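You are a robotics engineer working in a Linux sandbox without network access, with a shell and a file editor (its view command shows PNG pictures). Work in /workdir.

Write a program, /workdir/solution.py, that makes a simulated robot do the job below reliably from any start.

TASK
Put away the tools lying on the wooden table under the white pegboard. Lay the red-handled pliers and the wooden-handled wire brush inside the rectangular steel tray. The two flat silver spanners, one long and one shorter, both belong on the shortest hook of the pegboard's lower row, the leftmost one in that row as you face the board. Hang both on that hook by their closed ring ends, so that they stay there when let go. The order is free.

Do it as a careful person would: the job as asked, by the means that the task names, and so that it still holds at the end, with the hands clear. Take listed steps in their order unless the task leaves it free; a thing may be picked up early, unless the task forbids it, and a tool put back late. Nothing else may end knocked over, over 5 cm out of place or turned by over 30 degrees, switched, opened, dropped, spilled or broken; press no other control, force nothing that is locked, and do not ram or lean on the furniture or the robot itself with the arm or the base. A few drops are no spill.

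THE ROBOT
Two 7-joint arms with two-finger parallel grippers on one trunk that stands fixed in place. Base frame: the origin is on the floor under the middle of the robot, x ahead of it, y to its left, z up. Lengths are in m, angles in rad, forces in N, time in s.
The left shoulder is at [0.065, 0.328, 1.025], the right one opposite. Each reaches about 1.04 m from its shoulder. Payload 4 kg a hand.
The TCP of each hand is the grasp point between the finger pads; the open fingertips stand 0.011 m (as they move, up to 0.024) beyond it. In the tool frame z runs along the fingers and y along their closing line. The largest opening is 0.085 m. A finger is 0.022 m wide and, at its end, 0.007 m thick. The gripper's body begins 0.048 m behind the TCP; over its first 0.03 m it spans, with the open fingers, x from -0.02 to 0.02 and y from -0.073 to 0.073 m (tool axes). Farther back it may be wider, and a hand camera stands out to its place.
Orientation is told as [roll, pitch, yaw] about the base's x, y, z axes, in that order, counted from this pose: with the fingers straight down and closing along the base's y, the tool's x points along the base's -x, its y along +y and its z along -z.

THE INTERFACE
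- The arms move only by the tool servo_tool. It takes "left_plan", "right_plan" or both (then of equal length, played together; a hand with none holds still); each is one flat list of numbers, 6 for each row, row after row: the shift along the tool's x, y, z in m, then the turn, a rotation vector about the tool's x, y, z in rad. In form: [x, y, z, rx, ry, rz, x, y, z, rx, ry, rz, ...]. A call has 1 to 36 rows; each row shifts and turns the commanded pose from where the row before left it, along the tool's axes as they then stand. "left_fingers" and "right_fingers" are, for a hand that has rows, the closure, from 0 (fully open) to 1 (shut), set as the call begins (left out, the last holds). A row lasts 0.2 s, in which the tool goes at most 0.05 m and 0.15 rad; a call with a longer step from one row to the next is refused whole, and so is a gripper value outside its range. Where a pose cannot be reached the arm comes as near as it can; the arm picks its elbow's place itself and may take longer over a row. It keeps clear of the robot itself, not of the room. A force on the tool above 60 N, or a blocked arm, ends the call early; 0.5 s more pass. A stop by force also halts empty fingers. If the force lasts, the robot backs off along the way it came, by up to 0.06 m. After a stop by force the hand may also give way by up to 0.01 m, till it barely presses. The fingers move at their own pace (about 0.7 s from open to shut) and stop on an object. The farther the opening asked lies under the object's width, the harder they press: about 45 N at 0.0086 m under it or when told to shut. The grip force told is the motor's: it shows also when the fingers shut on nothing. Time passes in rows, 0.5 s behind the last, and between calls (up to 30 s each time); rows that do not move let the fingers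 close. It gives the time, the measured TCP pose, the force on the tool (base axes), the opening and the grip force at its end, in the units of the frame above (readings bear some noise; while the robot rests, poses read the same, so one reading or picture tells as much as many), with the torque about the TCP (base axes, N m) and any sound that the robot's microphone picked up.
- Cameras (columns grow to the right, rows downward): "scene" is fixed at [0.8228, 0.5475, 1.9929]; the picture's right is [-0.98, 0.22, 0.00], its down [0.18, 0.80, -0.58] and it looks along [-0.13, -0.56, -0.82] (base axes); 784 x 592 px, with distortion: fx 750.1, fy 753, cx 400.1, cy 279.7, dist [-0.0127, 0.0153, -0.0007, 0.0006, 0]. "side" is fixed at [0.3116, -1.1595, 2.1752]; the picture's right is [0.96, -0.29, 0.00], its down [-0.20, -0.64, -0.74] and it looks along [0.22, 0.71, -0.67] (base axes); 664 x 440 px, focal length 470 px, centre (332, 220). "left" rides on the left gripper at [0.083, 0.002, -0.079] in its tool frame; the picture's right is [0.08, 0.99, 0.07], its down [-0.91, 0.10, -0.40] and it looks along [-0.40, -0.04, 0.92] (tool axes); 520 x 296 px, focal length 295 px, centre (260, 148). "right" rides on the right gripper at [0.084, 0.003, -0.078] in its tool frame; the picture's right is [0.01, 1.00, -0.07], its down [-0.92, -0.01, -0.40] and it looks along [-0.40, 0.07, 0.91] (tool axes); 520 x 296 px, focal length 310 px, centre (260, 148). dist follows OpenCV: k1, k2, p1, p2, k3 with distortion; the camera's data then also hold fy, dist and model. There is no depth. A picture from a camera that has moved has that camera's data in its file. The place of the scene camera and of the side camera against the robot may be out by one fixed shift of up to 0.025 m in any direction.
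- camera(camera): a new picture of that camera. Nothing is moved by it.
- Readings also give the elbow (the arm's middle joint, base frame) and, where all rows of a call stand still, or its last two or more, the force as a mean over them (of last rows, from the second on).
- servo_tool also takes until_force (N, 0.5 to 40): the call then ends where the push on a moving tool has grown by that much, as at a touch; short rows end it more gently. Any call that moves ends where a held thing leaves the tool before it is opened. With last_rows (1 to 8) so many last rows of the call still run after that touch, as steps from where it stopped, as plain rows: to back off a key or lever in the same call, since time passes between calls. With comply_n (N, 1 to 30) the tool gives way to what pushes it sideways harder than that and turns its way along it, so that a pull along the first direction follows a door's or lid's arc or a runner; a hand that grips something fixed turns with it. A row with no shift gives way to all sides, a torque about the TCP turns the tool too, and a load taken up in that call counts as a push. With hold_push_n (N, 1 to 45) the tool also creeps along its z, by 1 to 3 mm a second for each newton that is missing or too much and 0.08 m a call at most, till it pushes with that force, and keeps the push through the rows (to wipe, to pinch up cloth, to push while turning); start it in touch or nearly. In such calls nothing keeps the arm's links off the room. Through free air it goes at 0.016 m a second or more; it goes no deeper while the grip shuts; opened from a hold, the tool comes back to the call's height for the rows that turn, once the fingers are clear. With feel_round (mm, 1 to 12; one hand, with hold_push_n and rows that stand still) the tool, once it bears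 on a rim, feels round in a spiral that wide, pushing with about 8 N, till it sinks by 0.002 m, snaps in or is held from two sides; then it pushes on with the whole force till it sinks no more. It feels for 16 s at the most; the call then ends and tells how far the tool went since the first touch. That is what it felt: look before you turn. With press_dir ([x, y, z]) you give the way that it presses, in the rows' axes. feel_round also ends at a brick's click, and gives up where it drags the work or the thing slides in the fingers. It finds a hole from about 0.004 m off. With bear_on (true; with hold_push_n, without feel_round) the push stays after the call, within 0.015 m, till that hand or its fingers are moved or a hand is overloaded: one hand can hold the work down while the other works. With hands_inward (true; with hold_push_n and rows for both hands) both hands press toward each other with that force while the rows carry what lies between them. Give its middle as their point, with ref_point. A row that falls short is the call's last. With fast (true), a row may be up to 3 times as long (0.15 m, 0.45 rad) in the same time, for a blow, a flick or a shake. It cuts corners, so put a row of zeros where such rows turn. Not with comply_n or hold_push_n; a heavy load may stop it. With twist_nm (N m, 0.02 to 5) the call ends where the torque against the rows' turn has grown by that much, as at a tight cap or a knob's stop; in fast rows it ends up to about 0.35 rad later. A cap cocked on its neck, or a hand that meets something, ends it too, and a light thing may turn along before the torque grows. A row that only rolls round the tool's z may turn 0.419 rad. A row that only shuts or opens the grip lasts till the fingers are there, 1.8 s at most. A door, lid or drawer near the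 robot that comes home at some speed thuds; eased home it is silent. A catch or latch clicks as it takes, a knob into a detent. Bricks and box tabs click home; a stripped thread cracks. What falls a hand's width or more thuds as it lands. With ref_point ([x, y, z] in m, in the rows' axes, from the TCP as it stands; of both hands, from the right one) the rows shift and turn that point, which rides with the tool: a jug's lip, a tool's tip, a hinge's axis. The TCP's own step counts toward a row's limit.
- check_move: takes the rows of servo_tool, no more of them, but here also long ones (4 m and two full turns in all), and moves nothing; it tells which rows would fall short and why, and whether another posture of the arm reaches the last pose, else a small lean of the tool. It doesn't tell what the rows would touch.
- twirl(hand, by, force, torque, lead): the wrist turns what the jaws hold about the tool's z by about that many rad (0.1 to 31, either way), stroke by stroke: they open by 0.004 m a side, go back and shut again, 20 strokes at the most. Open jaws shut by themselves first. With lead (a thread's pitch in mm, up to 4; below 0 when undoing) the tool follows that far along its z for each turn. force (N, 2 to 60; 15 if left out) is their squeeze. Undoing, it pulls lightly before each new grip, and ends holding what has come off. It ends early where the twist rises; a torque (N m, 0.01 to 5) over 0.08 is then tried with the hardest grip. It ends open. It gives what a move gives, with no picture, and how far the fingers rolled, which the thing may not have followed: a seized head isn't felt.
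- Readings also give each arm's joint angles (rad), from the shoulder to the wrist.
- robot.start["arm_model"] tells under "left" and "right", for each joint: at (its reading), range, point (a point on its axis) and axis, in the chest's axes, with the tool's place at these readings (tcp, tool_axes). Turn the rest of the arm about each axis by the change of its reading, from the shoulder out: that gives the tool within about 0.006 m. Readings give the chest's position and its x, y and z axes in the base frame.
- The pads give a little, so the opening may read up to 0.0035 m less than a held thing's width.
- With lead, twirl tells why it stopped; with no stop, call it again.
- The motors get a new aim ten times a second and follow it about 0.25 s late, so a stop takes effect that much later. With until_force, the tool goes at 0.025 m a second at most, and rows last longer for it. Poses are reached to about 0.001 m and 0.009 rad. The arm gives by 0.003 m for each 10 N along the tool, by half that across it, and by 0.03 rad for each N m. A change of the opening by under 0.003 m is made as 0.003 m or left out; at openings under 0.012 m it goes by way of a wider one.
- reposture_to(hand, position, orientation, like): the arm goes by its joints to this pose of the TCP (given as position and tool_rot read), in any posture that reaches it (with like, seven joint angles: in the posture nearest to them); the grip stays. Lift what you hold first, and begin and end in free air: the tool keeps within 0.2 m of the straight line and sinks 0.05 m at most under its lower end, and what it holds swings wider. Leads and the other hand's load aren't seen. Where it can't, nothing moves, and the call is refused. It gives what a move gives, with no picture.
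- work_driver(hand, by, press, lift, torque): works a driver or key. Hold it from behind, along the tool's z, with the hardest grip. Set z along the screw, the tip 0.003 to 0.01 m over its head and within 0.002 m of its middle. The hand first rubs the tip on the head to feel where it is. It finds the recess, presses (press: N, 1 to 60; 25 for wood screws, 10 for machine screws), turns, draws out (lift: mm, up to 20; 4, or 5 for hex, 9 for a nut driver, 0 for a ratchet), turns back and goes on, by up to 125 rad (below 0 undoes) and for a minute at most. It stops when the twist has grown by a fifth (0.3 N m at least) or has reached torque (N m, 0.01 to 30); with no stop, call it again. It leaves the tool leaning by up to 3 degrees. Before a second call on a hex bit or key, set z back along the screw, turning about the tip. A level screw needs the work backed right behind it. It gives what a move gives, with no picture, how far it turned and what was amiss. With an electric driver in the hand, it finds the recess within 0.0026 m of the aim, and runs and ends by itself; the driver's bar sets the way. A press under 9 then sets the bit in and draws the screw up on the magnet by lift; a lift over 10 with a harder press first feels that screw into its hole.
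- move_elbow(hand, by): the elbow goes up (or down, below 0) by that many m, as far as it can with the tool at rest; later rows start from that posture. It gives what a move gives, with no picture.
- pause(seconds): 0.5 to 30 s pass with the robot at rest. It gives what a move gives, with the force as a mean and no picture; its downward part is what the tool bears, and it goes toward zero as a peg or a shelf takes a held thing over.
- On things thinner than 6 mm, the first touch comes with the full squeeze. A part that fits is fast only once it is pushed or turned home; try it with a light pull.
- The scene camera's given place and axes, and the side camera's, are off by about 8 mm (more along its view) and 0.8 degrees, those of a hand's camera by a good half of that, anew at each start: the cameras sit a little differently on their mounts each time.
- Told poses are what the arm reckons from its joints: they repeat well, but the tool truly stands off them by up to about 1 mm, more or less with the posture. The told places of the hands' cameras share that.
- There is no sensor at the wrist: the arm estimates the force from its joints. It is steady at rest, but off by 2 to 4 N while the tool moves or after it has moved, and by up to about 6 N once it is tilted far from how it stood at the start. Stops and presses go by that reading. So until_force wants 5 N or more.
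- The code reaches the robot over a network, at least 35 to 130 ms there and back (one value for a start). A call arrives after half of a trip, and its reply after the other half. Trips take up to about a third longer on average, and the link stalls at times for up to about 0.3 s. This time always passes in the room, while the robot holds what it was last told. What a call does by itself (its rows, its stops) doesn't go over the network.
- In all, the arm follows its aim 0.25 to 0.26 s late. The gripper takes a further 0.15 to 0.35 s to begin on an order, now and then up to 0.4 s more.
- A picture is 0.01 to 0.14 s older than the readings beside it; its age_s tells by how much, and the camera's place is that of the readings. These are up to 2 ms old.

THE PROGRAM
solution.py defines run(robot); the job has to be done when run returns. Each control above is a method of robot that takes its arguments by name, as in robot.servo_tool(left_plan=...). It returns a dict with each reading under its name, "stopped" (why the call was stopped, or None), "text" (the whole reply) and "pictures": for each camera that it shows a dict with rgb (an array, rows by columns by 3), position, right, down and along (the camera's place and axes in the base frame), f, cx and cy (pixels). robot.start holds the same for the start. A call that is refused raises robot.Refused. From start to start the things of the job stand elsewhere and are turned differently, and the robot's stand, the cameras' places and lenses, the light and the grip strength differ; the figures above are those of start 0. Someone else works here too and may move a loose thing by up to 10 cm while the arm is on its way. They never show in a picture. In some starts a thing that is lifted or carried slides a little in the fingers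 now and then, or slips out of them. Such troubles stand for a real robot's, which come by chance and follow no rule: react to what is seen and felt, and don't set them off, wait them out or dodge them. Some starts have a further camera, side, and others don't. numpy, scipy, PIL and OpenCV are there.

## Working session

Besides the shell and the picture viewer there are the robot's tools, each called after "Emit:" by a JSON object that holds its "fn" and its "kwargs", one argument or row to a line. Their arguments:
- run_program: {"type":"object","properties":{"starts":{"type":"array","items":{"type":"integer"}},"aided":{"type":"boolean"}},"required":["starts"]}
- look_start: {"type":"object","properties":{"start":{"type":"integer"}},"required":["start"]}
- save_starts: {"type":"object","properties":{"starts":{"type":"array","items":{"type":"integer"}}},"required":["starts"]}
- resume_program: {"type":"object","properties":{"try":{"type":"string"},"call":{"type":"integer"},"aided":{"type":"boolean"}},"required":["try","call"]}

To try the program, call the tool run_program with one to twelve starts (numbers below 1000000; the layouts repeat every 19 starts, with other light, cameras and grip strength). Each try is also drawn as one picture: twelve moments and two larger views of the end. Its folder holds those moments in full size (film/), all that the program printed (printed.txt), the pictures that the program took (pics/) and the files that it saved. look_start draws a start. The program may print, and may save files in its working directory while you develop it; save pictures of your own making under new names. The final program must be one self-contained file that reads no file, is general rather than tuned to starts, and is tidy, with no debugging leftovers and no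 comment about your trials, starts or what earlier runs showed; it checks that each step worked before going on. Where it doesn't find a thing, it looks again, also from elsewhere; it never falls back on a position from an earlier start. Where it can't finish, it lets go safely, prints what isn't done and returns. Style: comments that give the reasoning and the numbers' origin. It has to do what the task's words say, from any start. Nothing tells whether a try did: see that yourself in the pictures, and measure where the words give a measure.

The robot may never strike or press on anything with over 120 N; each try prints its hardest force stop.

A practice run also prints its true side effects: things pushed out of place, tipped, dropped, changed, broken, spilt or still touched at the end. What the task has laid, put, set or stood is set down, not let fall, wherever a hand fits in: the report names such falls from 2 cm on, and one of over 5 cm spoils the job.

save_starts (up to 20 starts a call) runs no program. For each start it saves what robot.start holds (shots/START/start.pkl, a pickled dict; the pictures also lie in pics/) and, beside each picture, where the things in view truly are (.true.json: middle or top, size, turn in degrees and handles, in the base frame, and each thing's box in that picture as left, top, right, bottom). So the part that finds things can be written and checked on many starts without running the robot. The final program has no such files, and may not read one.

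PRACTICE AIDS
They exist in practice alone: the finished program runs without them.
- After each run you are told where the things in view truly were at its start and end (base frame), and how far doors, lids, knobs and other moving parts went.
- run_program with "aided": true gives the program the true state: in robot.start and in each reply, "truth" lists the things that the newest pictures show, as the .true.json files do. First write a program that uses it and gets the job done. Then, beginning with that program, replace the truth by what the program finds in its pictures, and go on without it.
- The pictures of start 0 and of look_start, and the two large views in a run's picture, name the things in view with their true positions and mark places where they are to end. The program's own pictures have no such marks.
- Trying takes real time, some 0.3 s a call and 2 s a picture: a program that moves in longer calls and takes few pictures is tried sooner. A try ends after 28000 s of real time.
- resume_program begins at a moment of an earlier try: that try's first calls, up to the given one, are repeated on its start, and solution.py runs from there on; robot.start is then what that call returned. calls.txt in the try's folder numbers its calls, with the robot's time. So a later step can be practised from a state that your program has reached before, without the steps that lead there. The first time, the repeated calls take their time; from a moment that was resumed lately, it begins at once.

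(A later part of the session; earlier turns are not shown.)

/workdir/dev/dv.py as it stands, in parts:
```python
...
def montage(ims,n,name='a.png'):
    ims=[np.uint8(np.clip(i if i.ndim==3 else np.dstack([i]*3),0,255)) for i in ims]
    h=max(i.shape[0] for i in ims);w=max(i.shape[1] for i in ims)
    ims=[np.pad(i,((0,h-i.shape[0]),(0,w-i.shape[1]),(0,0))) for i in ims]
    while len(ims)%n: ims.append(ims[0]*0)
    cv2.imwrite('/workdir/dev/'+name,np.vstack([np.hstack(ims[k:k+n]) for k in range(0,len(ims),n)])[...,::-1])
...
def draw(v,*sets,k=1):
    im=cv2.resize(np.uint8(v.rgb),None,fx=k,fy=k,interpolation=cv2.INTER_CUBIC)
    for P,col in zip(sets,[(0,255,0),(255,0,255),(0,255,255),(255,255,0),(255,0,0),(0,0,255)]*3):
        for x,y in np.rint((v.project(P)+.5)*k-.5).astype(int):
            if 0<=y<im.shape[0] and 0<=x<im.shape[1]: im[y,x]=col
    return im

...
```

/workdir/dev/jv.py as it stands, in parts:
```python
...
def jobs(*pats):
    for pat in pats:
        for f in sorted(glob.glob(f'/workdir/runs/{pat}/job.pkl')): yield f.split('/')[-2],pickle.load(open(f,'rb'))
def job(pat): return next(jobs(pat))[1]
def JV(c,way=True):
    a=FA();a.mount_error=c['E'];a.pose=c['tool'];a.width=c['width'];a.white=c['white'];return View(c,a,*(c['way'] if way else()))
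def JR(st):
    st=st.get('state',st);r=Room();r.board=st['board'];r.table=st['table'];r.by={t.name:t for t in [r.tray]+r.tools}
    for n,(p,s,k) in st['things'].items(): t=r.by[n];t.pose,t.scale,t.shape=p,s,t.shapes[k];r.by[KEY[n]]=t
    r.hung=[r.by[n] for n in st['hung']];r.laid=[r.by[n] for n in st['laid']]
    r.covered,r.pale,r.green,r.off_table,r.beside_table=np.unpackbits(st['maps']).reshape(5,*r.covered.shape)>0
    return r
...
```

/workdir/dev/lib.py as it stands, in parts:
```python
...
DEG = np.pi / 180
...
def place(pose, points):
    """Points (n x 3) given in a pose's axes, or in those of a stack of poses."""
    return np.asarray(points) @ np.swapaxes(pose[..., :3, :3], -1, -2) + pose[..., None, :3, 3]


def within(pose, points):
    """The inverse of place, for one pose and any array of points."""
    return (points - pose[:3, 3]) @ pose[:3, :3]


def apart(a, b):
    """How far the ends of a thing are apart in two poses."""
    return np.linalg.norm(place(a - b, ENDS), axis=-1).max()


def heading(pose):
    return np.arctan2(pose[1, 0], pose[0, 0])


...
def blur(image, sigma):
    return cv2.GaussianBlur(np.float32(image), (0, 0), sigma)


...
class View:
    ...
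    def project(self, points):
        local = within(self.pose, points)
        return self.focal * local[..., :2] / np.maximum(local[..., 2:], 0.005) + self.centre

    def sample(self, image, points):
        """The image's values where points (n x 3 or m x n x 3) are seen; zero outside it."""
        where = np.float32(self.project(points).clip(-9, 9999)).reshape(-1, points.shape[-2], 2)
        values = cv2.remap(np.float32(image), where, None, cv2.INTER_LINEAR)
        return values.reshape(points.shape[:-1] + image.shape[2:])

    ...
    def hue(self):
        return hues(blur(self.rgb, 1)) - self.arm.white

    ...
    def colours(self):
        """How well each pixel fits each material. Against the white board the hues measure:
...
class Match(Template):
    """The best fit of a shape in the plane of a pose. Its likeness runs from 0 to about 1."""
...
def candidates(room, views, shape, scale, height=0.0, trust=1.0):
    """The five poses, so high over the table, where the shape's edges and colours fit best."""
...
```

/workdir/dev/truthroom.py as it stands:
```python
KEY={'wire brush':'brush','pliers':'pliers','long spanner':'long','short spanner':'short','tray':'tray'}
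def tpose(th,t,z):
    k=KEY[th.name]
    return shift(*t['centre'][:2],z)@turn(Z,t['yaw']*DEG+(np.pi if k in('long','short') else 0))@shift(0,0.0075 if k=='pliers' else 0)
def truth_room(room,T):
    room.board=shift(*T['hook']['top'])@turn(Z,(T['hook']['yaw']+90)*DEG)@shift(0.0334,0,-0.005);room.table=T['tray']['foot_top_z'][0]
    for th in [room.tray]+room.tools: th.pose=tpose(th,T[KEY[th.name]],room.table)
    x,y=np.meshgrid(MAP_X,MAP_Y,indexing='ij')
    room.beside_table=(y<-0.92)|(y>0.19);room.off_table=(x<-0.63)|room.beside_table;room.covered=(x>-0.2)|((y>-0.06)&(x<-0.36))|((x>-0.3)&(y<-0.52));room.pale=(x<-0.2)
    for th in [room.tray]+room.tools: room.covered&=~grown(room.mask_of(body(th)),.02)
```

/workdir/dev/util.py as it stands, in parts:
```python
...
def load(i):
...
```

View /workdir/dev/a.png

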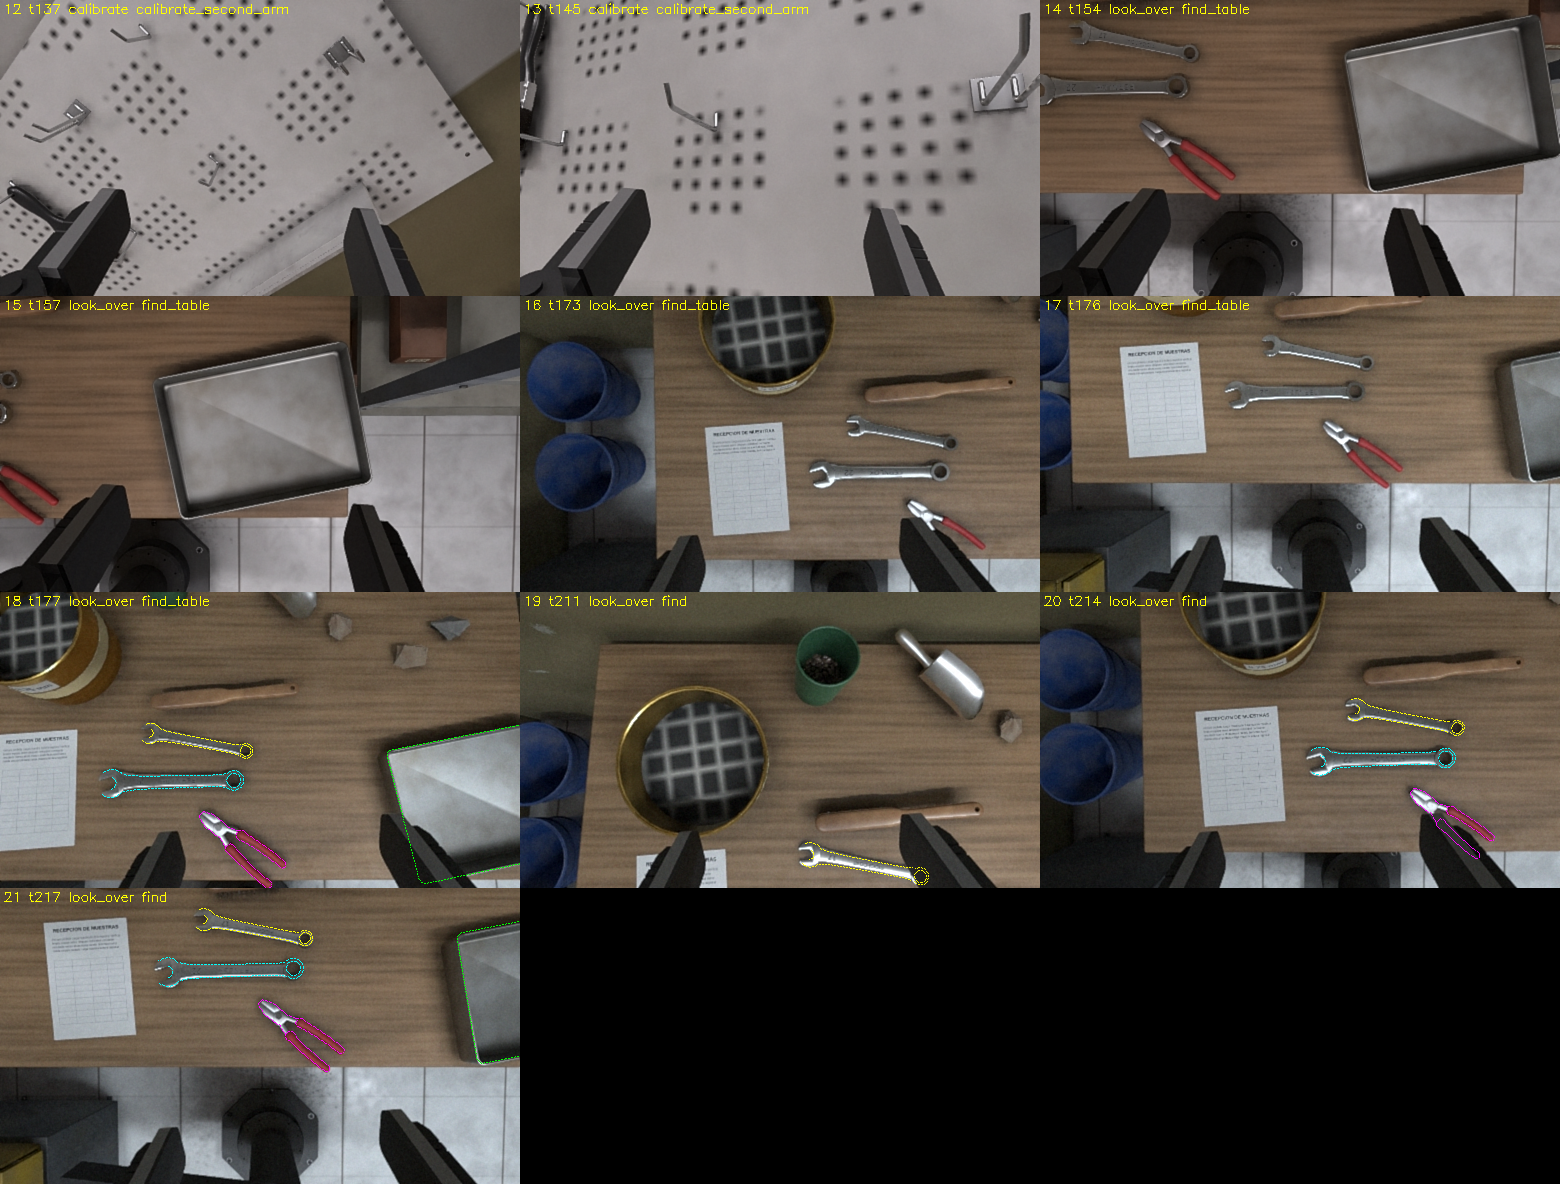

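```bash
cd /workdir/dev; cat dv.py | head -60; ls ../runs/*/job.pkl | wc -l; ls ../shots | head -50 | tr '\n' ' '; cat > q4.py <<'E'
from jv import *
D=[]
for name,J in jobs('*'):
    # the brush's first pose, and all views before the first grip
    V=[];pose=None
    for c in J['views']:
        if 'pick_up' in c['tag'] or 'reach_down' in c['tag']:
            pose=c['state']['things']['wire brush'];st=c['state'];break
        if 'find_table' in c['tag'] or ' find' in c['tag'] and 'find_' not in c['tag']: V.append(c)
    if pose is None: st=J['end'];pose=st['things']['wire brush']
    if pose[0] is None or not V: continue
    D.append((name,V,st,pose))
seen=set();E=[]
for d in D[::-1]:
    s=d[0].split('start')[1]
    if s not in seen: seen.add(s);E.append(d)
pickle.dump(E,open('brushdata.pkl','wb'))
for name,V,st,(pose,scale,_) in E:
    room=JR(st);b=room.by['wire brush'];sh=b.shape;out={}
    for c in V:
        v=JV(c);n=int(len(sh.points)*0.9);P=sh.points[:n]*scale
        i=place(pose,P*[0.95,0.4,1]+[0,0,0.005]);o=place(pose,P+0.03*sh.outward[:n])
        ok=(v.sample(v.clear,i)>0.99)&(v.sample(v.clear,o)>0.99)
        if ok.mean()<0.8: continue
        F=np.dstack([v.hue,v.light,v.colours[...,1]]);a,t=np.median(v.sample(F,i)[ok],0),np.median(v.sample(F,o)[ok],0)
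        out.setdefault(c['cam'][0],[]).append(np.r_[t[:2],(a-t)[:3],a[3]])
    print(name,*(k+' '+' '.join('%5.2f'%x for x in np.mean(o,0)) for k,o in out.items()),sep=' | ')
E
python q4.py
```

```text
from lib import *
import pickle,glob,sys
np.set_printoptions(precision=2,suppress=True,linewidth=200)
def logs(pat):
    for f in sorted(glob.glob(f'/workdir/runs/{pat}/log.pkl'),key=lambda f:int(f.split('start')[1].split('/')[0])): yield f.split('/')[-2],pickle.load(open(f,'rb'))
class FA:
    white=np.zeros(2);wood=np.array([.2,.2]);mount_error=np.eye(4)
    def read(s,n): return s.width
def V(c,E=np.eye(4),a=None):
    a=a or FA();a.mount_error=E;a.pose=c['tool'];a.width=c['width'];return View(c,a)
def HK(T): return shift(*T['hook']['top'])@turn(Z,(T['hook']['yaw']+90)*DEG)
def montage(ims,n,name='a.png'):
    ims=[np.uint8(np.clip(i if i.ndim==3 else np.dstack([i]*3),0,255)) for i in ims]
    h=max(i.shape[0] for i in ims);w=max(i.shape[1] for i in ims)
    ims=[np.pad(i,((0,h-i.shape[0]),(0,w-i.shape[1]),(0,0))) for i in ims]
    while len(ims)%n: ims.append(ims[0]*0)
    cv2.imwrite('/workdir/dev/'+name,np.vstack([np.hstack(ims[k:k+n]) for k in range(0,len(ims),n)])[...,::-1])
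def calib(n,L):
    import os
    f=f'/workdir/runs/{n}/cal.pkl'
    if not os.path.exists(f):
        H=HK(L[0]['T']);o={}
        for h in ('left','right'):
            k=[i for i,c in enumerate(L) if c['cam']==h and c['tag'] in('board','hook')];vs=[V(L[i]) for i in k]
            try: E,P,S=adjust(vs,H@shift(0.033,-0.3))
            except Exception as e: print(n,h,e);E,P,S=np.eye(4),None,None
            o[h]=(E,P,S,{i:v.pose for i,v in zip(k,vs)})
        pickle.dump(o,open(f,'wb'))
    o=pickle.load(open(f,'rb'));vs=[];A={h:FA() for h in o}
    for i,c in enumerate(L):
        if c['cam'] not in o: continue
        v=V(c,o[c['cam']][0],A[c['cam']]);v.pose=o[c['cam']][3].get(i,v.pose);v.tag=c['tag'];v.cam=c['cam'];v.truth=c['truth'];v.c=c;vs.append(v)
    room=Room();truth_room(room,L[0]['T'])
    for h,a in A.items():
        def med(vs,P):
            w=np.vstack([v.sample(hues(v.rgb),P)[v.sample(v.clear,P)>0.99] for v in vs]);return np.median(w,0)
        a.white=med([v for v in vs if v.cam==h and v.tag=='board'],place(room.board,lattice([0],np.arange(-.6,.05,.02),np.arange(-.15,.15,.02))))
        tv=[v for v in vs if v.cam==h and v.tag=='table']
        if tv: a.wood=med(tv,place(room.ground,lattice(np.arange(-.45,-.15,.02),np.arange(-.5,-.1,.02),[0])))-a.white
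    return o,vs
def TP(t,z): return shift(*t['centre'][:2],z)@turn(Z,t['yaw']*DEG)
exec(open('/workdir/dev/truthroom.py').read())
def draw(v,*sets,k=1):
    im=cv2.resize(np.uint8(v.rgb),None,fx=k,fy=k,interpolation=cv2.INTER_CUBIC)
    for P,col in zip(sets,[(0,255,0),(255,0,255),(0,255,255),(255,255,0),(255,0,0),(0,0,255)]*3):
        for x,y in np.rint((v.project(P)+.5)*k-.5).astype(int):
            if 0<=y<im.shape[0] and 0<=x<im.shape[1]: im[y,x]=col
    return im

def refine(*a):
    m=Match(*a);return m.likeness,m.seen,m.pose,m.scale
def roommap(room):
    O=room.obstacles(room.tray);im=np.zeros(room.covered.shape+(3,));im[room.covered]=70;im[room.off_table]=(0,0,90)
    for d,top in O: im[d==0]={0.035:(255,160,0),0.12:(255,0,0),1.0:(120,0,120)}.get(top,(0,255,0))
    return im[::-1,::-1]
71
0 1 10 11 12 13 14 15 16 17 18 19 190000 2 20 21 22 23 24 25 26 27 28 29 3 30 31 32 33 34 35 36 37 4 5 6 7 8 9 032_start132 | r  0.18  0.17  0.06  0.11  0.10  1.00 | l  0.19  0.17  0.07  0.14  0.06  1.00
032_start131 | l  0.19  0.24  0.06  0.03  0.08  1.00 | r  0.20  0.24  0.06  0.02  0.13  1.00
032_start130 | r  0.19  0.24  0.07  0.08  0.11  1.00 | l  0.16  0.19  0.05  0.07  0.03  1.00
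032_start129 | l  0.19  0.24  0.09  0.08  0.17  1.00
032_start128 | r  0.17  0.28  0.10  0.03  0.15  1.00
032_start127 | r  0.17  0.20  0.05  0.14 -0.00  1.00 | l  0.20  0.22  0.05  0.15  0.02  1.00
032_start126 | r  0.16  0.19  0.10  0.06  0.10  1.00 | l  0.17  0.20  0.11  0.06  0.08  1.00
032_start123 | l  0.22  0.22  0.03  0.11  0.06  1.00 | r  0.21  0.25  0.03  0.13  0.03  1.00
032_start120 | l  0.17  0.16  0.06  0.14  0.14  1.00
031_start125 | r  0.16  0.22  0.04  0.10  0.08  1.00
031_start124 | l  0.19  0.20  0.06  0.13  0.02  1.00
031_start122 | l  0.19  0.19  0.05  0.14  0.14  1.00
031_start121 | r  0.18  0.18  0.06  0.12  0.05  1.00 | l  0.19  0.21  0.06  0.13  0.01  1.00
031_start119 | l  0.17  0.18  0.07  0.07  0.13  1.00
031_start118 | l  0.19  0.17  0.10  0.13  0.12  1.00
031_start117 | r  0.19  0.24  0.06  0.12  0.09  1.00 | l  0.18  0.21  0.06  0.09  0.08  1.00
031_start116 | l  0.18  0.14  0.07  0.13  0.10  1.00
031_start115 | r  0.16  0.21  0.07  0.10  0.04  1.00 | l  0.16  0.20  0.07  0.12  0.07  1.00
031_start114 | r  0.18  0.19  0.05  0.13  0.13  1.00 | l  0.17  0.21  0.04  0.11  0.13  1.00
030_start40 | l  0.24  0.15  0.05  0.21  0.20  1.00
030_start33 | r  0.18  0.22  0.10  0.09  0.11  1.00
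030_start28 | l  0.19  0.19  0.03  0.13  0.09  1.00 | r  0.20  0.15  0.05  0.13  0.08  1.00
030_start26 | r  0.24  0.17  0.10  0.07  0.11  1.00 | l  0.16  0.21  0.09  0.08  0.12  1.00
030_start22 | r  0.20  0.20  0.06  0.17  0.07  1.00 | l  0.19  0.14  0.06  0.12  0.05  1.00
030_start21 | l  0.19  0.17  0.08  0.12  0.14  1.00
029_start30 | r  0.15  0.17  0.03  0.14  0.05  1.00
029_start24 | r  0.21  0.23  0.08  0.09  0.22  1.00 | l  0.19  0.21  0.08  0.07  0.18  1.00
029_start18 | r  0.20  0.18  0.07  0.18  0.09  1.00 | l  0.16  0.17  0.06  0.17  0.07  1.00
028_start32 | r  0.21  0.25  0.04  0.11 -0.05  0.40 | l  0.18  0.21  0.04  0.10 -0.15  0.15
028_start29 | l  0.17  0.14  0.05  0.11  0.14  1.00
028_start20 | r  0.20  0.19  0.04  0.13  0.10  1.00 | l  0.23  0.18  0.04  0.14  0.09  1.00
027_start8 | l  0.22  0.19  0.05  0.17  0.03  1.00
027_start7 | r  0.16  0.25  0.08  0.05  0.11  1.00 | l  0.19  0.27  0.08  0.05  0.11  1.00
027_start6 | l  0.18  0.20  0.05  0.09  0.12  1.00
027_start5 | r  0.20  0.17  0.08  0.11  0.16  1.00 | l  0.20  0.20  0.08  0.14  0.08  1.00
027_start23 | r  0.20  0.20  0.06  0.19  0.10  1.00 | l  0.17  0.17  0.06  0.17  0.08  1.00
027_start17 | l  0.19  0.19  0.03  0.16  0.05  1.00
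027_start14 | r  0.18  0.21  0.07  0.12  0.14  1.00
027_start12 | l  0.19  0.19  0.06  0.10  0.12  1.00
027_start1 | l  0.16  0.19  0.05  0.12  0.14  1.00
026_start9 | r  0.16  0.24  0.06  0.18  0.09  1.00 | l  0.16  0.21  0.07  0.17  0.16  1.00
026_start4 | r  0.19  0.23  0.04  0.06  0.13  0.98 | l  0.18  0.21  0.05  0.07  0.11  1.00
026_start16 | r  0.20  0.20  0.07  0.10 -0.02  0.99 | l  0.18  0.15  0.07  0.10  0.13  1.00
026_start15 | l  0.22  0.17  0.03  0.20  0.13  1.00
026_start13 | r  0.17  0.20  0.09  0.10  0.03  1.00 | l  0.15  0.16  0.08  0.05  0.06  1.00
026_start11 | r  0.16  0.24  0.08  0.15  0.10  1.00
026_start10 | r  0.17  0.24  0.07  0.14 -0.02  0.99 | l  0.17  0.21  0.08  0.13 -0.01  1.00Traceback (most recent call last):
  File "/workdir/dev/q4.py", line 19, in <module>
    room=JR(st);b=room.by['wire brush'];sh=b.shape;out={}
  File "/workdir/dev/jv.py", line 12, in JR
    r.covered,r.pale,r.green,r.off_table,r.beside_table=np.unpackbits(st['maps']).reshape(5,*r.covered.shape)>0
                                                        ~~~~~~~~~~~~~~~~~~~~~~~~~~~~~~~~~^^^^^^^^^^^^^^^^^^^^
ValueError: cannot reshape array of size 768000 into shape (5,320,600)
```

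```bash
cd /workdir/dev; cat > q5.py <<'E'
from jv import *
J=job('032_start131');room=JR(J['end']);b=room.by['wire brush'];ims=[]
print(b.pose[:3,3],heading(b.pose)/DEG,b.scale)
V=[JV(c) for c in J['views'][14:19]]
for p in candidates(room,V,b.shape,1.0)+[b.pose]:
    m=Match(V,b.shape,p,1.0);print(m.pose[:2,3],heading(m.pose)/DEG,m.likeness,m.scale,m.seen)
for i in (16,18,len(J['views'])-3):
    v=JV(J['views'][i]);m=Match([v],b.shape,b.pose,1.0);print(i,m.likeness,m.scale)
    c=v.project(b.pose[:3,3]).astype(int);s=np.s_[max(c[1]-50,0)*3:(c[1]+50)*3,max(c[0]-150,0)*3:(c[0]+150)*3]
    ims+=[draw(v,place(m.pose,b.shape.points*m.scale),k=3)[s],cv2.resize(v.colours[...,1]*255,None,fx=3,fy=3)[s]]
montage(ims,2)
E
python q5.py
```

```text
[0.76 0.1  0.77] 101.60949630036971 1.0
[0.76 0.1 ] 102.45130249043277 0.32372783962368357 1.002 1.0000009988079057
[0.76 0.08] 102.16482359286735 0.22959355945184626 0.978 1.0000009996026342
[0.76 0.1 ] -77.40545806078457 0.2560384887753231 1.0 1.0000009999999986
[0.75 0.14] 101.87834469530193 0.15857767430662387 0.998 1.0000009996026342
[0.76 0.05] -81.97841585591534 0.17707065530614727 1.002 1.0000009996026342
[0.76 0.1 ] 102.46893299306595 0.3245804973541562 1.002 1.0000009988079057
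16 0.4208951674854063 1.004
18 0.35712688707637785 0.994
29 0.42980712726150094 1.004
```

View /workdir/dev/a.png

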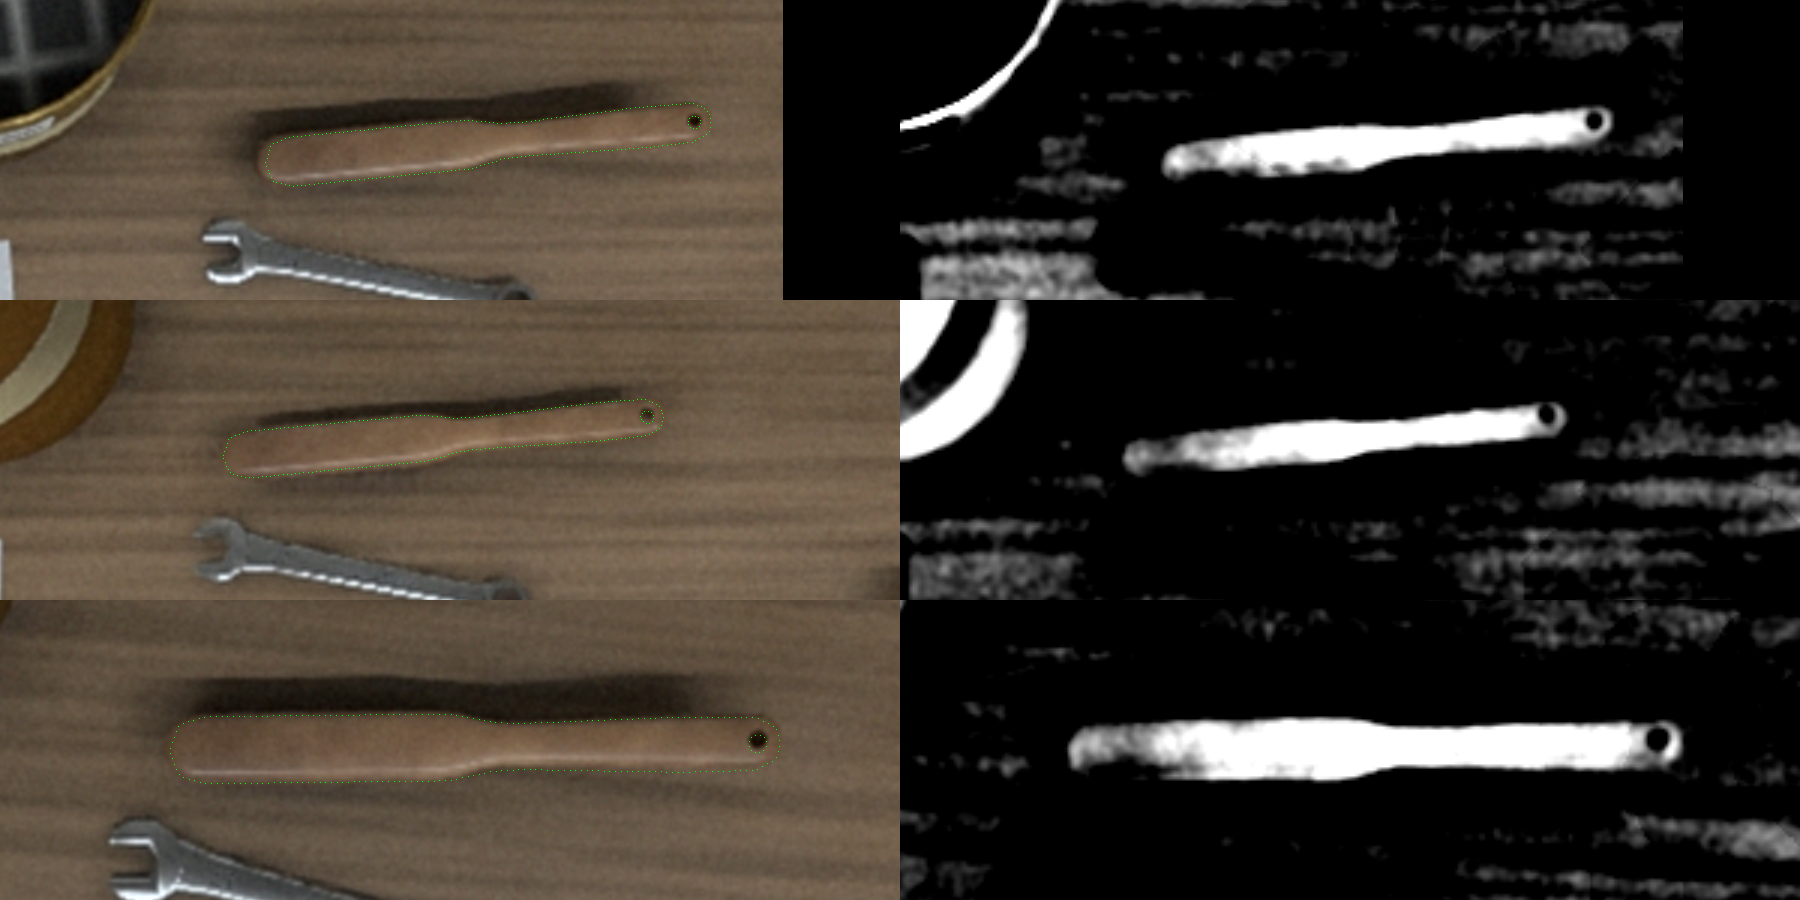

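```bash
cd /workdir/dev; cat > q6.py <<'E'
from jv import *
import lib
from multiprocessing import Pool
E=[e for e in pickle.load(open('brushdata.pkl','rb')) if e[0]>='026' and e[0]!='028_start32']
def col(v,w0,w1,p,lo,span):
    steel=np.exp(-(v.hue**2).sum(2)/0.14**2);red=np.clip((v.hue[...,0]-v.hue[...,1]-0.2)/0.2,0,1)
    warm=255*(blur(v.rgb[...,0],1)/255)**p*(1-np.exp(-v.hue@[w0,w1])).clip(0)
    nearby=cv2.medianBlur(np.uint8(warm),151)
    table=np.maximum(nearby,np.median(np.r_[1,warm[steel<0.3]]))
    return np.dstack([steel,np.clip((warm/table-lo)/span,0,1)*(1-red),red])
P=eval(sys.argv[1])
def one(i):
    name,V,st,(pose,scale,_)=E[i];room=JR(st);b=room.by['wire brush'];out=[]
    W=[JV(c) for c in V if 'find_table' in c['tag']][:5];C=JV(V[-1])
    for p in P:
        for v in W+[C]: v.colours=col(v,*p)
        ms=[Match(W,b.shape,q,1.0) for q in candidates(room,W,b.shape,1.0)]
        ms.sort(key=lambda m:-m.likeness);t=ms[0]
        flip=max([m.likeness for m in ms[1:] if apart(m.pose,t.pose)>0.02],default=0)
        # false matches away from the brush
        X=[JV(c) for c in V if 'find_table' in c['tag']][:5]
        for x,v in zip(X,W):
            x.colours=v.colours;x.in_the_way=(within(x.tool,place(t.pose,b.shape.points*[1.15,2.5,1])),)
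        f=max([m.likeness for q in candidates(room,X,b.shape,1.0) for m in [Match(W,b.shape,q,1.0)] if m.in_sight and np.linalg.norm((m.pose-t.pose)[:3,3])>0.15],default=0)
        out.append((t.likeness,Match([C],b.shape,pose,scale).likeness,flip,f))
    return name,np.array(out)
with Pool(2) as p: R=p.map(one,range(len(E)),1)
A=np.array([o for n,o in R])
for n,o in sorted(R,key=lambda r:r[1][0,0])[:12]: print(n,' | '.join('%.2f %.2f %.2f %.2f'%tuple(x) for x in o))
for k,p in enumerate(P): print(p,'wide',np.sort(A[:,k,0])[:4],A[:,k,0].mean().round(2),'close',np.sort(A[:,k,1])[:4],'margin',np.sort(A[:,k,0]-A[:,k,2])[:3],'false',np.sort(A[:,k,3])[-3:])
E
time OMP_NUM_THREADS=1 python q6.py "[(1,1,1,1.05,.25),(1,1,.5,1.04,.15),(1.4,.6,.5,1.04,.15),(1.4,.6,.25,1.04,.12),(1.4,.6,0,1.04,.12)]"
```

```text
Still running in the background as job /tmp/bash_jobs.1000/37cf6e91440a (pid 9841).
```

```bash
cat /tmp/bash_jobs.1000/37cf6e91440a/std*; cd /workdir/dev; python jv.py 032_start120 205 250 m | cut -c1-220; python jv.py 032_start129 455 530 m | cut -c1-220
```

```text
real	15m18.183s
user	29m54.852s
sys	0m11.591s
032_start131 0.32 0.37 0.26 0.13 | 0.46 0.53 0.37 0.17 | 0.53 0.59 0.43 0.17 | 0.56 0.57 0.52 0.18 | 0.51 0.49 0.42 0.21
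032_start128 0.49 0.70 0.36 0.17 | 0.57 0.71 0.43 0.17 | 0.66 0.78 0.48 0.17 | 0.63 0.75 0.45 0.15 | 0.57 0.64 0.44 0.16
027_start7 0.51 0.75 0.36 0.18 | 0.62 0.78 0.45 0.20 | 0.67 0.80 0.48 0.19 | 0.64 0.78 0.51 0.19 | 0.56 0.73 0.48 0.21
032_start130 0.52 0.68 0.40 0.12 | 0.60 0.72 0.51 0.17 | 0.62 0.73 0.50 0.16 | 0.61 0.72 0.55 0.21 | 0.55 0.69 0.49 0.20
032_start123 0.52 0.75 0.38 0.12 | 0.64 0.81 0.57 0.17 | 0.56 0.79 0.49 0.15 | 0.55 0.75 0.55 0.16 | 0.53 0.62 0.45 0.16
027_start6 0.55 0.75 0.35 0.12 | 0.66 0.79 0.50 0.16 | 0.66 0.79 0.47 0.12 | 0.65 0.79 0.58 0.16 | 0.56 0.75 0.51 0.20
031_start125 0.56 0.84 0.41 0.13 | 0.68 0.84 0.57 0.14 | 0.69 0.86 0.56 0.12 | 0.66 0.81 0.61 0.17 | 0.59 0.68 0.51 0.21
026_start4 0.56 0.66 0.41 0.11 | 0.60 0.62 0.52 0.17 | 0.62 0.65 0.52 0.16 | 0.59 0.48 0.56 0.20 | 0.53 0.46 0.45 0.22
026_start9 0.57 0.01 0.49 0.17 | 0.58 0.01 0.49 0.19 | 0.58 0.01 0.49 0.19 | 0.58 0.01 0.49 0.20 | 0.54 0.01 0.47 0.21
026_start10 0.58 0.01 0.43 0.10 | 0.67 0.01 0.54 0.13 | 0.67 0.01 0.53 0.13 | 0.65 0.01 0.56 0.13 | 0.57 0.01 0.50 0.14
026_start16 0.58 0.75 0.49 0.09 | 0.60 0.74 0.47 0.17 | 0.60 0.74 0.46 0.15 | 0.59 0.73 0.48 0.20 | 0.56 0.59 0.50 0.26
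031_start124 0.59 0.78 0.44 0.16 | 0.68 0.84 0.56 0.15 | 0.69 0.85 0.55 0.14 | 0.67 0.83 0.59 0.14 | 0.59 0.78 0.58 0.17
(1, 1, 1, 1.05, 0.25) wide [0.32 0.49 0.51 0.52] 0.65 close [0.01 0.01 0.01 0.01] margin [0.07 0.08 0.1 ] false [0.2  0.22 0.22]
(1, 1, 0.5, 1.04, 0.15) wide [0.46 0.57 0.58 0.6 ] 0.69 close [0.01 0.01 0.01 0.01] margin [0.07 0.09 0.09] false [0.22 0.24 0.24]
(1.4, 0.6, 0.5, 1.04, 0.15) wide [0.53 0.56 0.58 0.6 ] 0.69 close [0.01 0.01 0.01 0.01] margin [0.07 0.09 0.1 ] false [0.21 0.22 0.22]
(1.4, 0.6, 0.25, 1.04, 0.12) wide [0.55 0.56 0.57 0.58] 0.67 close [0.01 0.01 0.01 0.01] margin [0.01 0.02 0.03] false [0.22 0.23 0.23]
(1.4, 0.6, 0, 1.04, 0.12) wide [0.51 0.53 0.53 0.53] 0.6 close [0.01 0.01 0.01 0.01] margin [0.   0.01 0.01] false [0.26 0.26 0.27]
86 206.7 servo l move reach_down [0.574, 0.607, 0.836] F [-0.9, 3.0, -0.5] w 0.0484 [-0.7, 0.8, -0.0, 1.3, -0.3, 1.0, 1.7]  
88 209.1 servo l move reach_down [0.573, 0.607, 0.799] F [-1.1, 0.5, 1.2] w 0.0484 [-0.7, 0.9, -0.1, 1.4, -0.3, 0.9, 1.8]  
89 211.1 servo l move close pick_up [0.573, 0.607, 0.799] F [-0.6, 0.7, 0.9] w 0.03 [-0.7, 0.9, -0.1, 1.4, -0.3, 0.9, 1.8]  
91 212.8 servo l move pick_up [0.573, 0.607, 0.819] F [-0.7, 0.2, -1.4] w 0.03 [-0.7, 0.9, -0.1, 1.3, -0.3, 1.0, 1.7]  
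92 214.4 servo l move withdraw carry lay [0.574, 0.607, 0.949] F [-1.2, 0.9, -3.5] w 0.03 [-0.7, 0.7, -0.0, 1.2, -0.3, 1.3, 1.6]  
93 216.7 servo l move swing travel carry lay [0.718, 0.459, 0.96] F [-0.8, 1.6, -1.0] w 0.03 [-0.2, 0.8, 0.1, 0.9, -0.3, 1.3, 0.8]  
94 219.3 servo l move swing travel carry lay [0.808, 0.23, 0.949] F [-1.3, 0.1, -0.6] w 0.03 [0.2, 1.0, 0.3, 0.7, -0.2, 1.2, 0.0]  
95 220.3 servo l move travel carry lay [0.808, 0.231, 0.931] F [-0.3, 1.7, -1.1] w 0.03 [0.2, 1.0, 0.3, 0.7, -0.3, 1.1, 0.0]  
97 222.0 servo l move lower lay [0.808, 0.231, 0.85] F [-1.4, 0.9, -0.8] w 0.03 [0.2, 1.0, 0.3, 0.9, -0.3, 0.9, 0.1]  
98 224.6 servo l move lower lay [0.808, 0.231, 0.814] F [-0.6, 1.5, 0.6] w 0.03 [0.2, 1.1, 0.3, 0.9, -0.3, 0.9, 0.1] stopped in row 2 (left hand): the force on the tool changed by as much 
99 225.3 servo l move [0.808, 0.231, 0.814] F [-0.4, 2.2, 0.2] w 0.03 [0.2, 1.1, 0.3, 0.9, -0.3, 0.9, 0.1]  
100 227.1 servo l move withdraw travel put_back [0.809, 0.231, 0.95] F [1.3, 0.4, -0.2] w 0.03 [0.2, 1.0, 0.3, 0.7, -0.2, 1.2, 0.0]  
101 230.3 servo l move swing travel put_back [0.713, 0.474, 0.96] F [-0.1, 2.4, -1.3] w 0.03 [-0.2, 0.8, 0.1, 0.9, -0.3, 1.3, 0.9]  
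102 232.6 servo l move swing travel put_back [0.575, 0.605, 0.952] F [-0.4, 2.1, -1.8] w 0.03 [-0.7, 0.7, -0.0, 1.2, -0.3, 1.3, 1.6]  
103 234.1 servo l move travel put_back [0.575, 0.606, 0.932] F [-0.2, 0.7, -0.9] w 0.03 [-0.7, 0.7, -0.0, 1.2, -0.3, 1.2, 1.6]  
104 235.4 servo l move put_back [0.574, 0.607, 0.852] F [0.1, 2.5, -1.1] w 0.03 [-0.7, 0.8, -0.1, 1.3, -0.3, 1.0, 1.7]  
105 238.0 servo l move put_back [0.574, 0.607, 0.815] F [-1.9, -0.4, 0.1] w 0.03 [-0.7, 0.9, -0.1, 1.3, -0.3, 1.0, 1.7] stopped in row 2 (left hand): the force on the tool changed by as much 
106 239.7 servo l move let_go put_back [0.574, 0.607, 0.815] F [-1.4, -0.4, -0.5] w 0.0391 [-0.7, 0.9, -0.1, 1.3, -0.3, 1.0, 1.7]  
107 241.3 servo l move let_go put_back [0.574, 0.606, 0.875] F [0.2, 1.8, 0.5] w 0.0391 [-0.7, 0.8, -0.1, 1.3, -0.3, 1.1, 1.7]  
108 242.4 servo l move [0.574, 0.606, 0.875] F [-0.1, 2.6, 0.5] w 0.048 [-0.7, 0.8, -0.1, 1.3, -0.3, 1.1, 1.7]  
109 243.4 servo l move withdraw [0.574, 0.607, 0.932] F [1.3, 1.4, -0.1] w 0.048 [-0.7, 0.7, -0.0, 1.2, -0.3, 1.2, 1.6]  
110 244.8 servo l move [0.574, 0.607, 0.931] F [0.2, 1.8, 1.2] w 0.0852 [-0.7, 0.7, -0.0, 1.2, -0.3, 1.2, 1.6]  
111 247.9 servo l move swing travel look_closely fin [0.74, 0.238, 1.126] F [0.8, 0.7, -1.1] w 0.0852 [-0.0, 0.8, -0.0, 0.5, -0.3, 1.6, 0.7]  
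112 248.7 servo l move travel look_closely find [0.741, 0.239, 1.126] F [0.3, -0.5, -0.1] w 0.0852 [-0.0, 0.8, -0.0, 0.5, -0.3, 1.6, 0.7]  
114 249.9 servo l move withdraw travel look_closely  [0.74, 0.238, 1.126] F [0.5, 1.8, -0.9] w 0.0852 [-0.0, 0.8, -0.0, 0.5, -0.3, 1.6, 0.7]  
191 455.2 servo l move travel look_in_space look_clo [0.38, 0.028, 0.928] F [0.7, -1.0, 0.5] w 0.0851 [1.2, 0.6, -0.2, 2.2, -1.8, -1.1, 0.4]  
193 473.8 servo l move withdraw use [0.38, 0.028, 0.936] F [1.1, 0.5, 0.2] w 0.0851 [1.2, 0.5, -0.2, 2.2, -1.8, -1.1, 0.4]  
194 477.4 servo l move swing use [0.636, 0.018, 1.258] F [2.1, 0.2, -1.5] w 0.0851 [0.5, 0.1, -0.1, 1.8, -1.1, -0.1, 0.2]  
195 480.5 servo l move swing use [0.558, 0.317, 1.479] F [1.6, 0.7, 0.3] w 0.0851 [-0.1, -0.2, 0.0, 1.4, -0.5, 0.7, 0.1]  
196 485.0 servo l move swing use [0.16, 0.486, 1.51] F [0.4, 1.5, 2.1] w 0.0851 [-0.8, -0.5, -0.1, 1.0, 0.2, 1.7, -0.2]  
197 488.9 servo r move swing travel reach_down [0.563, -0.416, 1.275] F [0.2, 0.0, 0.1] w 0.0848 [-0.3, 0.3, -0.7, 0.9, 0.7, 1.7, -1.2]  
198 491.6 repos r ask reposture swing travel reach_d [0.562, -0.416, 1.274] F [0.7, 1.9, -0.6] w 0.0848 [0.1, 0.3, -0.0, 0.9, 0.4, 1.6, -1.1]  
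199 496.1 servo r move swing travel reach_down [0.548, 0.055, 0.935] F [0.5, 2.7, 0.1] w 0.0848 [1.0, 1.0, 0.1, 0.9, 0.7, 1.5, -2.0]  
200 497.3 servo r move travel reach_down [0.547, 0.056, 0.892] F [-0.4, 1.8, 0.7] w 0.0848 [1.0, 1.0, 0.1, 0.9, 0.7, 1.5, -2.1]  
202 501.1 servo r move reach_down [0.547, 0.056, 0.82] F [-0.4, 2.7, 1.5] w 0.0669 [1.0, 1.1, 0.0, 1.0, 0.7, 1.4, -2.1]  
204 502.9 servo r move feel_down reach_down [0.548, 0.056, 0.798] F [0.4, 1.5, 2.2] w 0.0669 [1.0, 1.2, 0.1, 1.0, 0.7, 1.4, -2.2]  
205 505.9 servo r move feel_down reach_down [0.548, 0.056, 0.787] F [0.0, 1.4, 2.7] w 0.0669 [1.0, 1.2, 0.1, 1.0, 0.7, 1.3, -2.2] stopped in row 12 (right hand): the force on the tool changed by as mu 
206 506.7 servo r move reach_down [0.548, 0.055, 0.791] F [0.6, 1.4, -0.4] w 0.0669 [1.0, 1.2, 0.1, 1.0, 0.7, 1.3, -2.2]  
207 508.7 servo r move close pick_up [0.548, 0.056, 0.791] F [-0.2, 2.8, -0.2] w 0.0483 [1.0, 1.2, 0.1, 1.0, 0.7, 1.3, -2.2]  
209 510.4 servo r move pick_up [0.547, 0.056, 0.81] F [-0.2, 1.2, -2.2] w 0.0483 [1.0, 1.2, 0.1, 1.0, 0.7, 1.4, -2.2]  
210 512.0 servo r move withdraw carry lay [0.548, 0.056, 0.94] F [0.7, 1.6, -2.7] w 0.0483 [1.0, 1.0, 0.1, 0.9, 0.7, 1.5, -2.0]  
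211 514.7 servo r move swing travel carry lay [0.731, 0.038, 0.971] F [0.3, 2.6, -0.7] w 0.0483 [0.6, 1.1, -0.2, 0.5, 0.5, 1.4, -0.9]  
212 517.3 servo r move swing travel carry lay [0.951, -0.094, 0.94] F [1.3, 1.0, -2.5] w 0.0483 [0.2, 1.2, -0.4, 0.5, 0.5, 0.7, -0.1]  
213 519.6 repos r ask reposture swing travel carry l [0.95, -0.094, 0.941] F [-0.4, 2.9, -2.5] w 0.0483 [0.3, 1.2, -0.0, 0.5, 0.0, 0.7, 0.0]  
214 520.8 servo r move travel carry lay [0.952, -0.094, 0.93] F [0.3, 1.5, -0.2] w 0.0483 [0.3, 1.2, -0.0, 0.5, 0.0, 0.7, 0.0]  
215 521.5 servo r move [0.951, -0.094, 0.923] F [-0.2, 2.3, -1.6] w 0.0483 [0.3, 1.2, -0.0, 0.5, 0.0, 0.7, 0.0]  
216 523.3 servo r move withdraw travel put_back [0.95, -0.094, 0.939] F [0.4, 3.3, -1.6] w 0.0483 [0.3, 1.2, -0.0, 0.5, 0.0, 0.7, 0.0]  
217 526.8 servo r move swing travel put_back [0.719, 0.04, 0.972] F [1.0, 1.3, -1.4] w 0.0483 [0.7, 1.0, 0.3, 0.5, 0.1, 1.4, -0.9]  
218 529.4 servo r move swing travel put_back [0.546, 0.056, 0.942] F [1.9, 2.6, -1.7] w 0.0483 [1.2, 1.0, 0.6, 0.9, 0.3, 1.4, -1.8]  
```

```bash
cd /workdir/dev; cat > q7.py <<'E'
from jv import *
J=job('032_start120');montage([np.uint8(c['rgb']) for c in J['views'] if c['t']<420 and ('pick_up' in c['tag'] or 'check_tray' in c['tag'])],2)
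for m in J['moves']:
    if 'lower' in m['tag'] and m['stopped']: print(m['t'],m['stopped'],m['left_torque'],m['left_finger_force'],m['left_tool_rot'])
    elif 'lower' in m['tag'] or 'close pick' in m['tag']: print(m['t'],m['left_torque'],m['left_tool_rot'])
J=job('031_start121')
for m in J['moves']:
    if 476<m.get('t',0)<514 and m['side']=='left': print(m['t'],m['left_position'],m['left_tool_rot'])
E
python q7.py
```

```text
211.1 [0.27, -0.09, 0.0] [-0.002, 0.316, 2.253]
222.0 [0.05, -0.17, -0.19] [-0.005, 0.319, 3.065]
224.6 stopped in row 2 (left hand): the force on the tool changed by as much as was asked; the commanded pose now lies on the row's line, as far along as the tool got [0.04, -0.17, -0.03] 34.7 [0.002, 0.325, 3.068]
305.4 [-0.03, -0.02, -0.06] [0.0, 0.316, 2.252]
316.0 [0.15, -0.06, -0.02] [0.0, 0.319, 3.074]
318.7 stopped in row 2 (left hand): the force on the tool changed by as much as was asked; the commanded pose now lies on the row's line, as far along as the tool got [-0.05, -0.16, -0.12] 34.5 [0.0, 0.326, 3.073]
392.8 [-0.12, -0.05, -0.02] [0.0, 0.316, -0.885]
404.5 [0.1, 0.05, -0.15] [-0.002, 0.316, -2.672]
407.3 stopped in row 2 (left hand): the force on the tool changed by as much as was asked; the commanded pose now lies on the row's line, as far along as the tool got [-0.21, -0.14, -0.12] 34.8 [-0.002, 0.311, -2.672]
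450.8 [0.15, -0.06, 0.02] [0.002, -0.382, 2.199]
461.5 [0.31, 0.11, -0.19] [0.003, -0.382, 0.167]
464.3 stopped in row 2 (left hand): the force on the tool changed by as much as was asked; the commanded pose now lies on the row's line, as far along as the tool got [0.09, 0.14, -0.01] 31.7 [0.002, -0.384, 0.166]
506.8 [0.04, -0.25, -0.01] [0.0, 0.873, 2.283]
599.3 [0.28, -0.02, -0.27] [-0.003, 0.874, 2.236]
477.3 [0.645, 0.5776, 1.4233] [-1.078, 1.416, 2.468]
479.5 [0.3998, 0.6309, 1.5058] [-0.265, 1.257, -2.631]
482.4 [0.162, 0.485, 1.5094] [0.009, 1.026, -2.131]
506.6 [0.6204, 0.3034, 1.2511] [-0.183, 0.733, 2.44]
510.7 [0.6226, -0.0263, 0.9363] [0.009, 0.887, 1.907]
512.3 [0.6227, -0.0259, 0.9365] [0.009, 0.887, 1.91]
513.6 [0.6227, -0.026, 0.9365] [0.009, 0.887, 1.91]
```

View /workdir/dev/a.png

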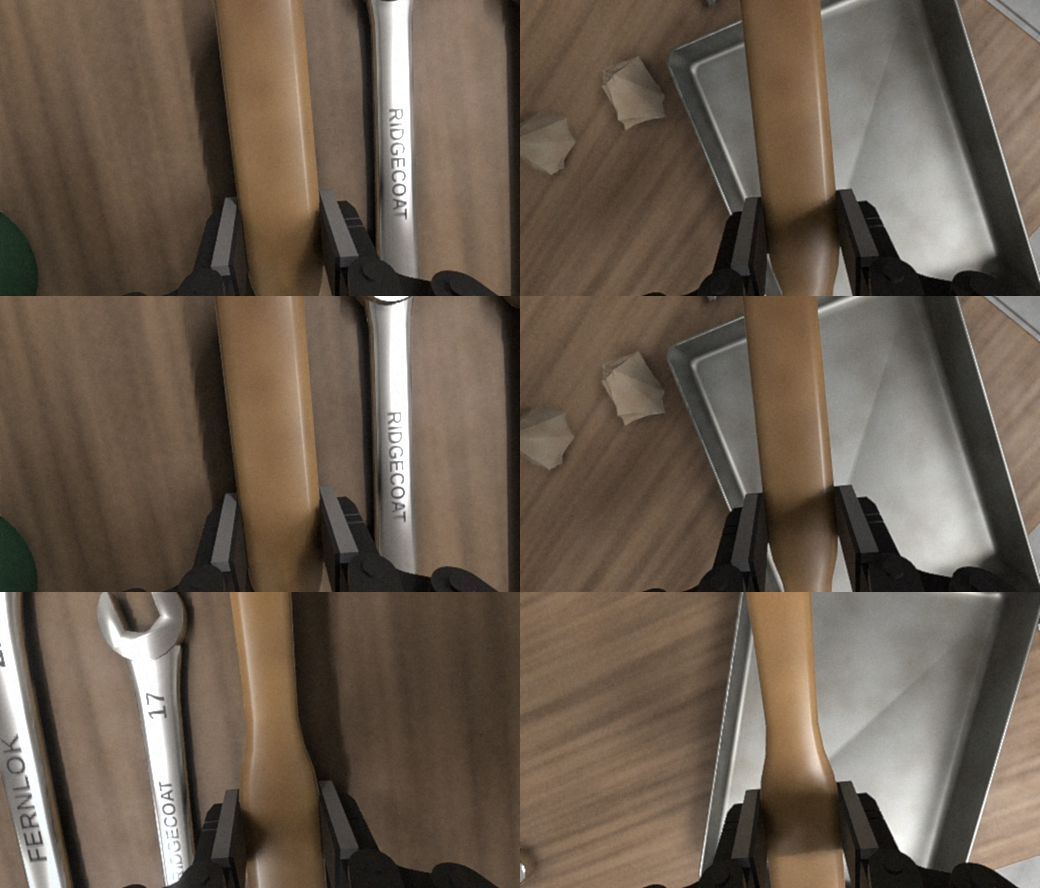

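```bash
cd /workdir/dev; python - <<'E'
from jv import *
import re,collections
C=collections.Counter()
for n,J in jobs('031_*','032_*','030_*'):
    for m in J['moves']:
        if m.get('stopped'): C[re.sub(r'[\d.]+|left|right','#',m['stopped'])]+=1
for k,v in C.items(): print(v,k)
E
grep -n "is_at\|\.aim = " -r parts
```

```text
215 stopped in row # (# hand): the force on the tool changed by as much as was asked; the commanded pose now lies on the row's line, as far along as the tool got
19 stopped in row # (# hand): the held thing # the tool; the commanded pose is now the measured one
2 stopped in row # (# hand): the arm was blocked (upper arm on something outside); the commanded pose is now the measured one
1 stopped in row # (# hand): the arm was blocked (forearm on something outside); the commanded pose is now the measured one
parts/80_handle.py:101:        if not arm.is_at(at):
parts/30_arm.py:28:        self.aim = self.pose  # rows count from the commanded pose, not from the measured one
parts/30_arm.py:48:    def is_at(self, pose):
parts/30_arm.py:58:        self.aim = way[-1]
parts/30_arm.py:65:                self.aim = self.pose
parts/30_arm.py:67:        if not self.is_at(self.aim):
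parts/30_arm.py:68:            self.aim = self.pose
parts/30_arm.py:86:            self.aim = pose if self.is_at(pose) else self.pose
parts/30_arm.py:128:        return self.is_at(way[-1])
```

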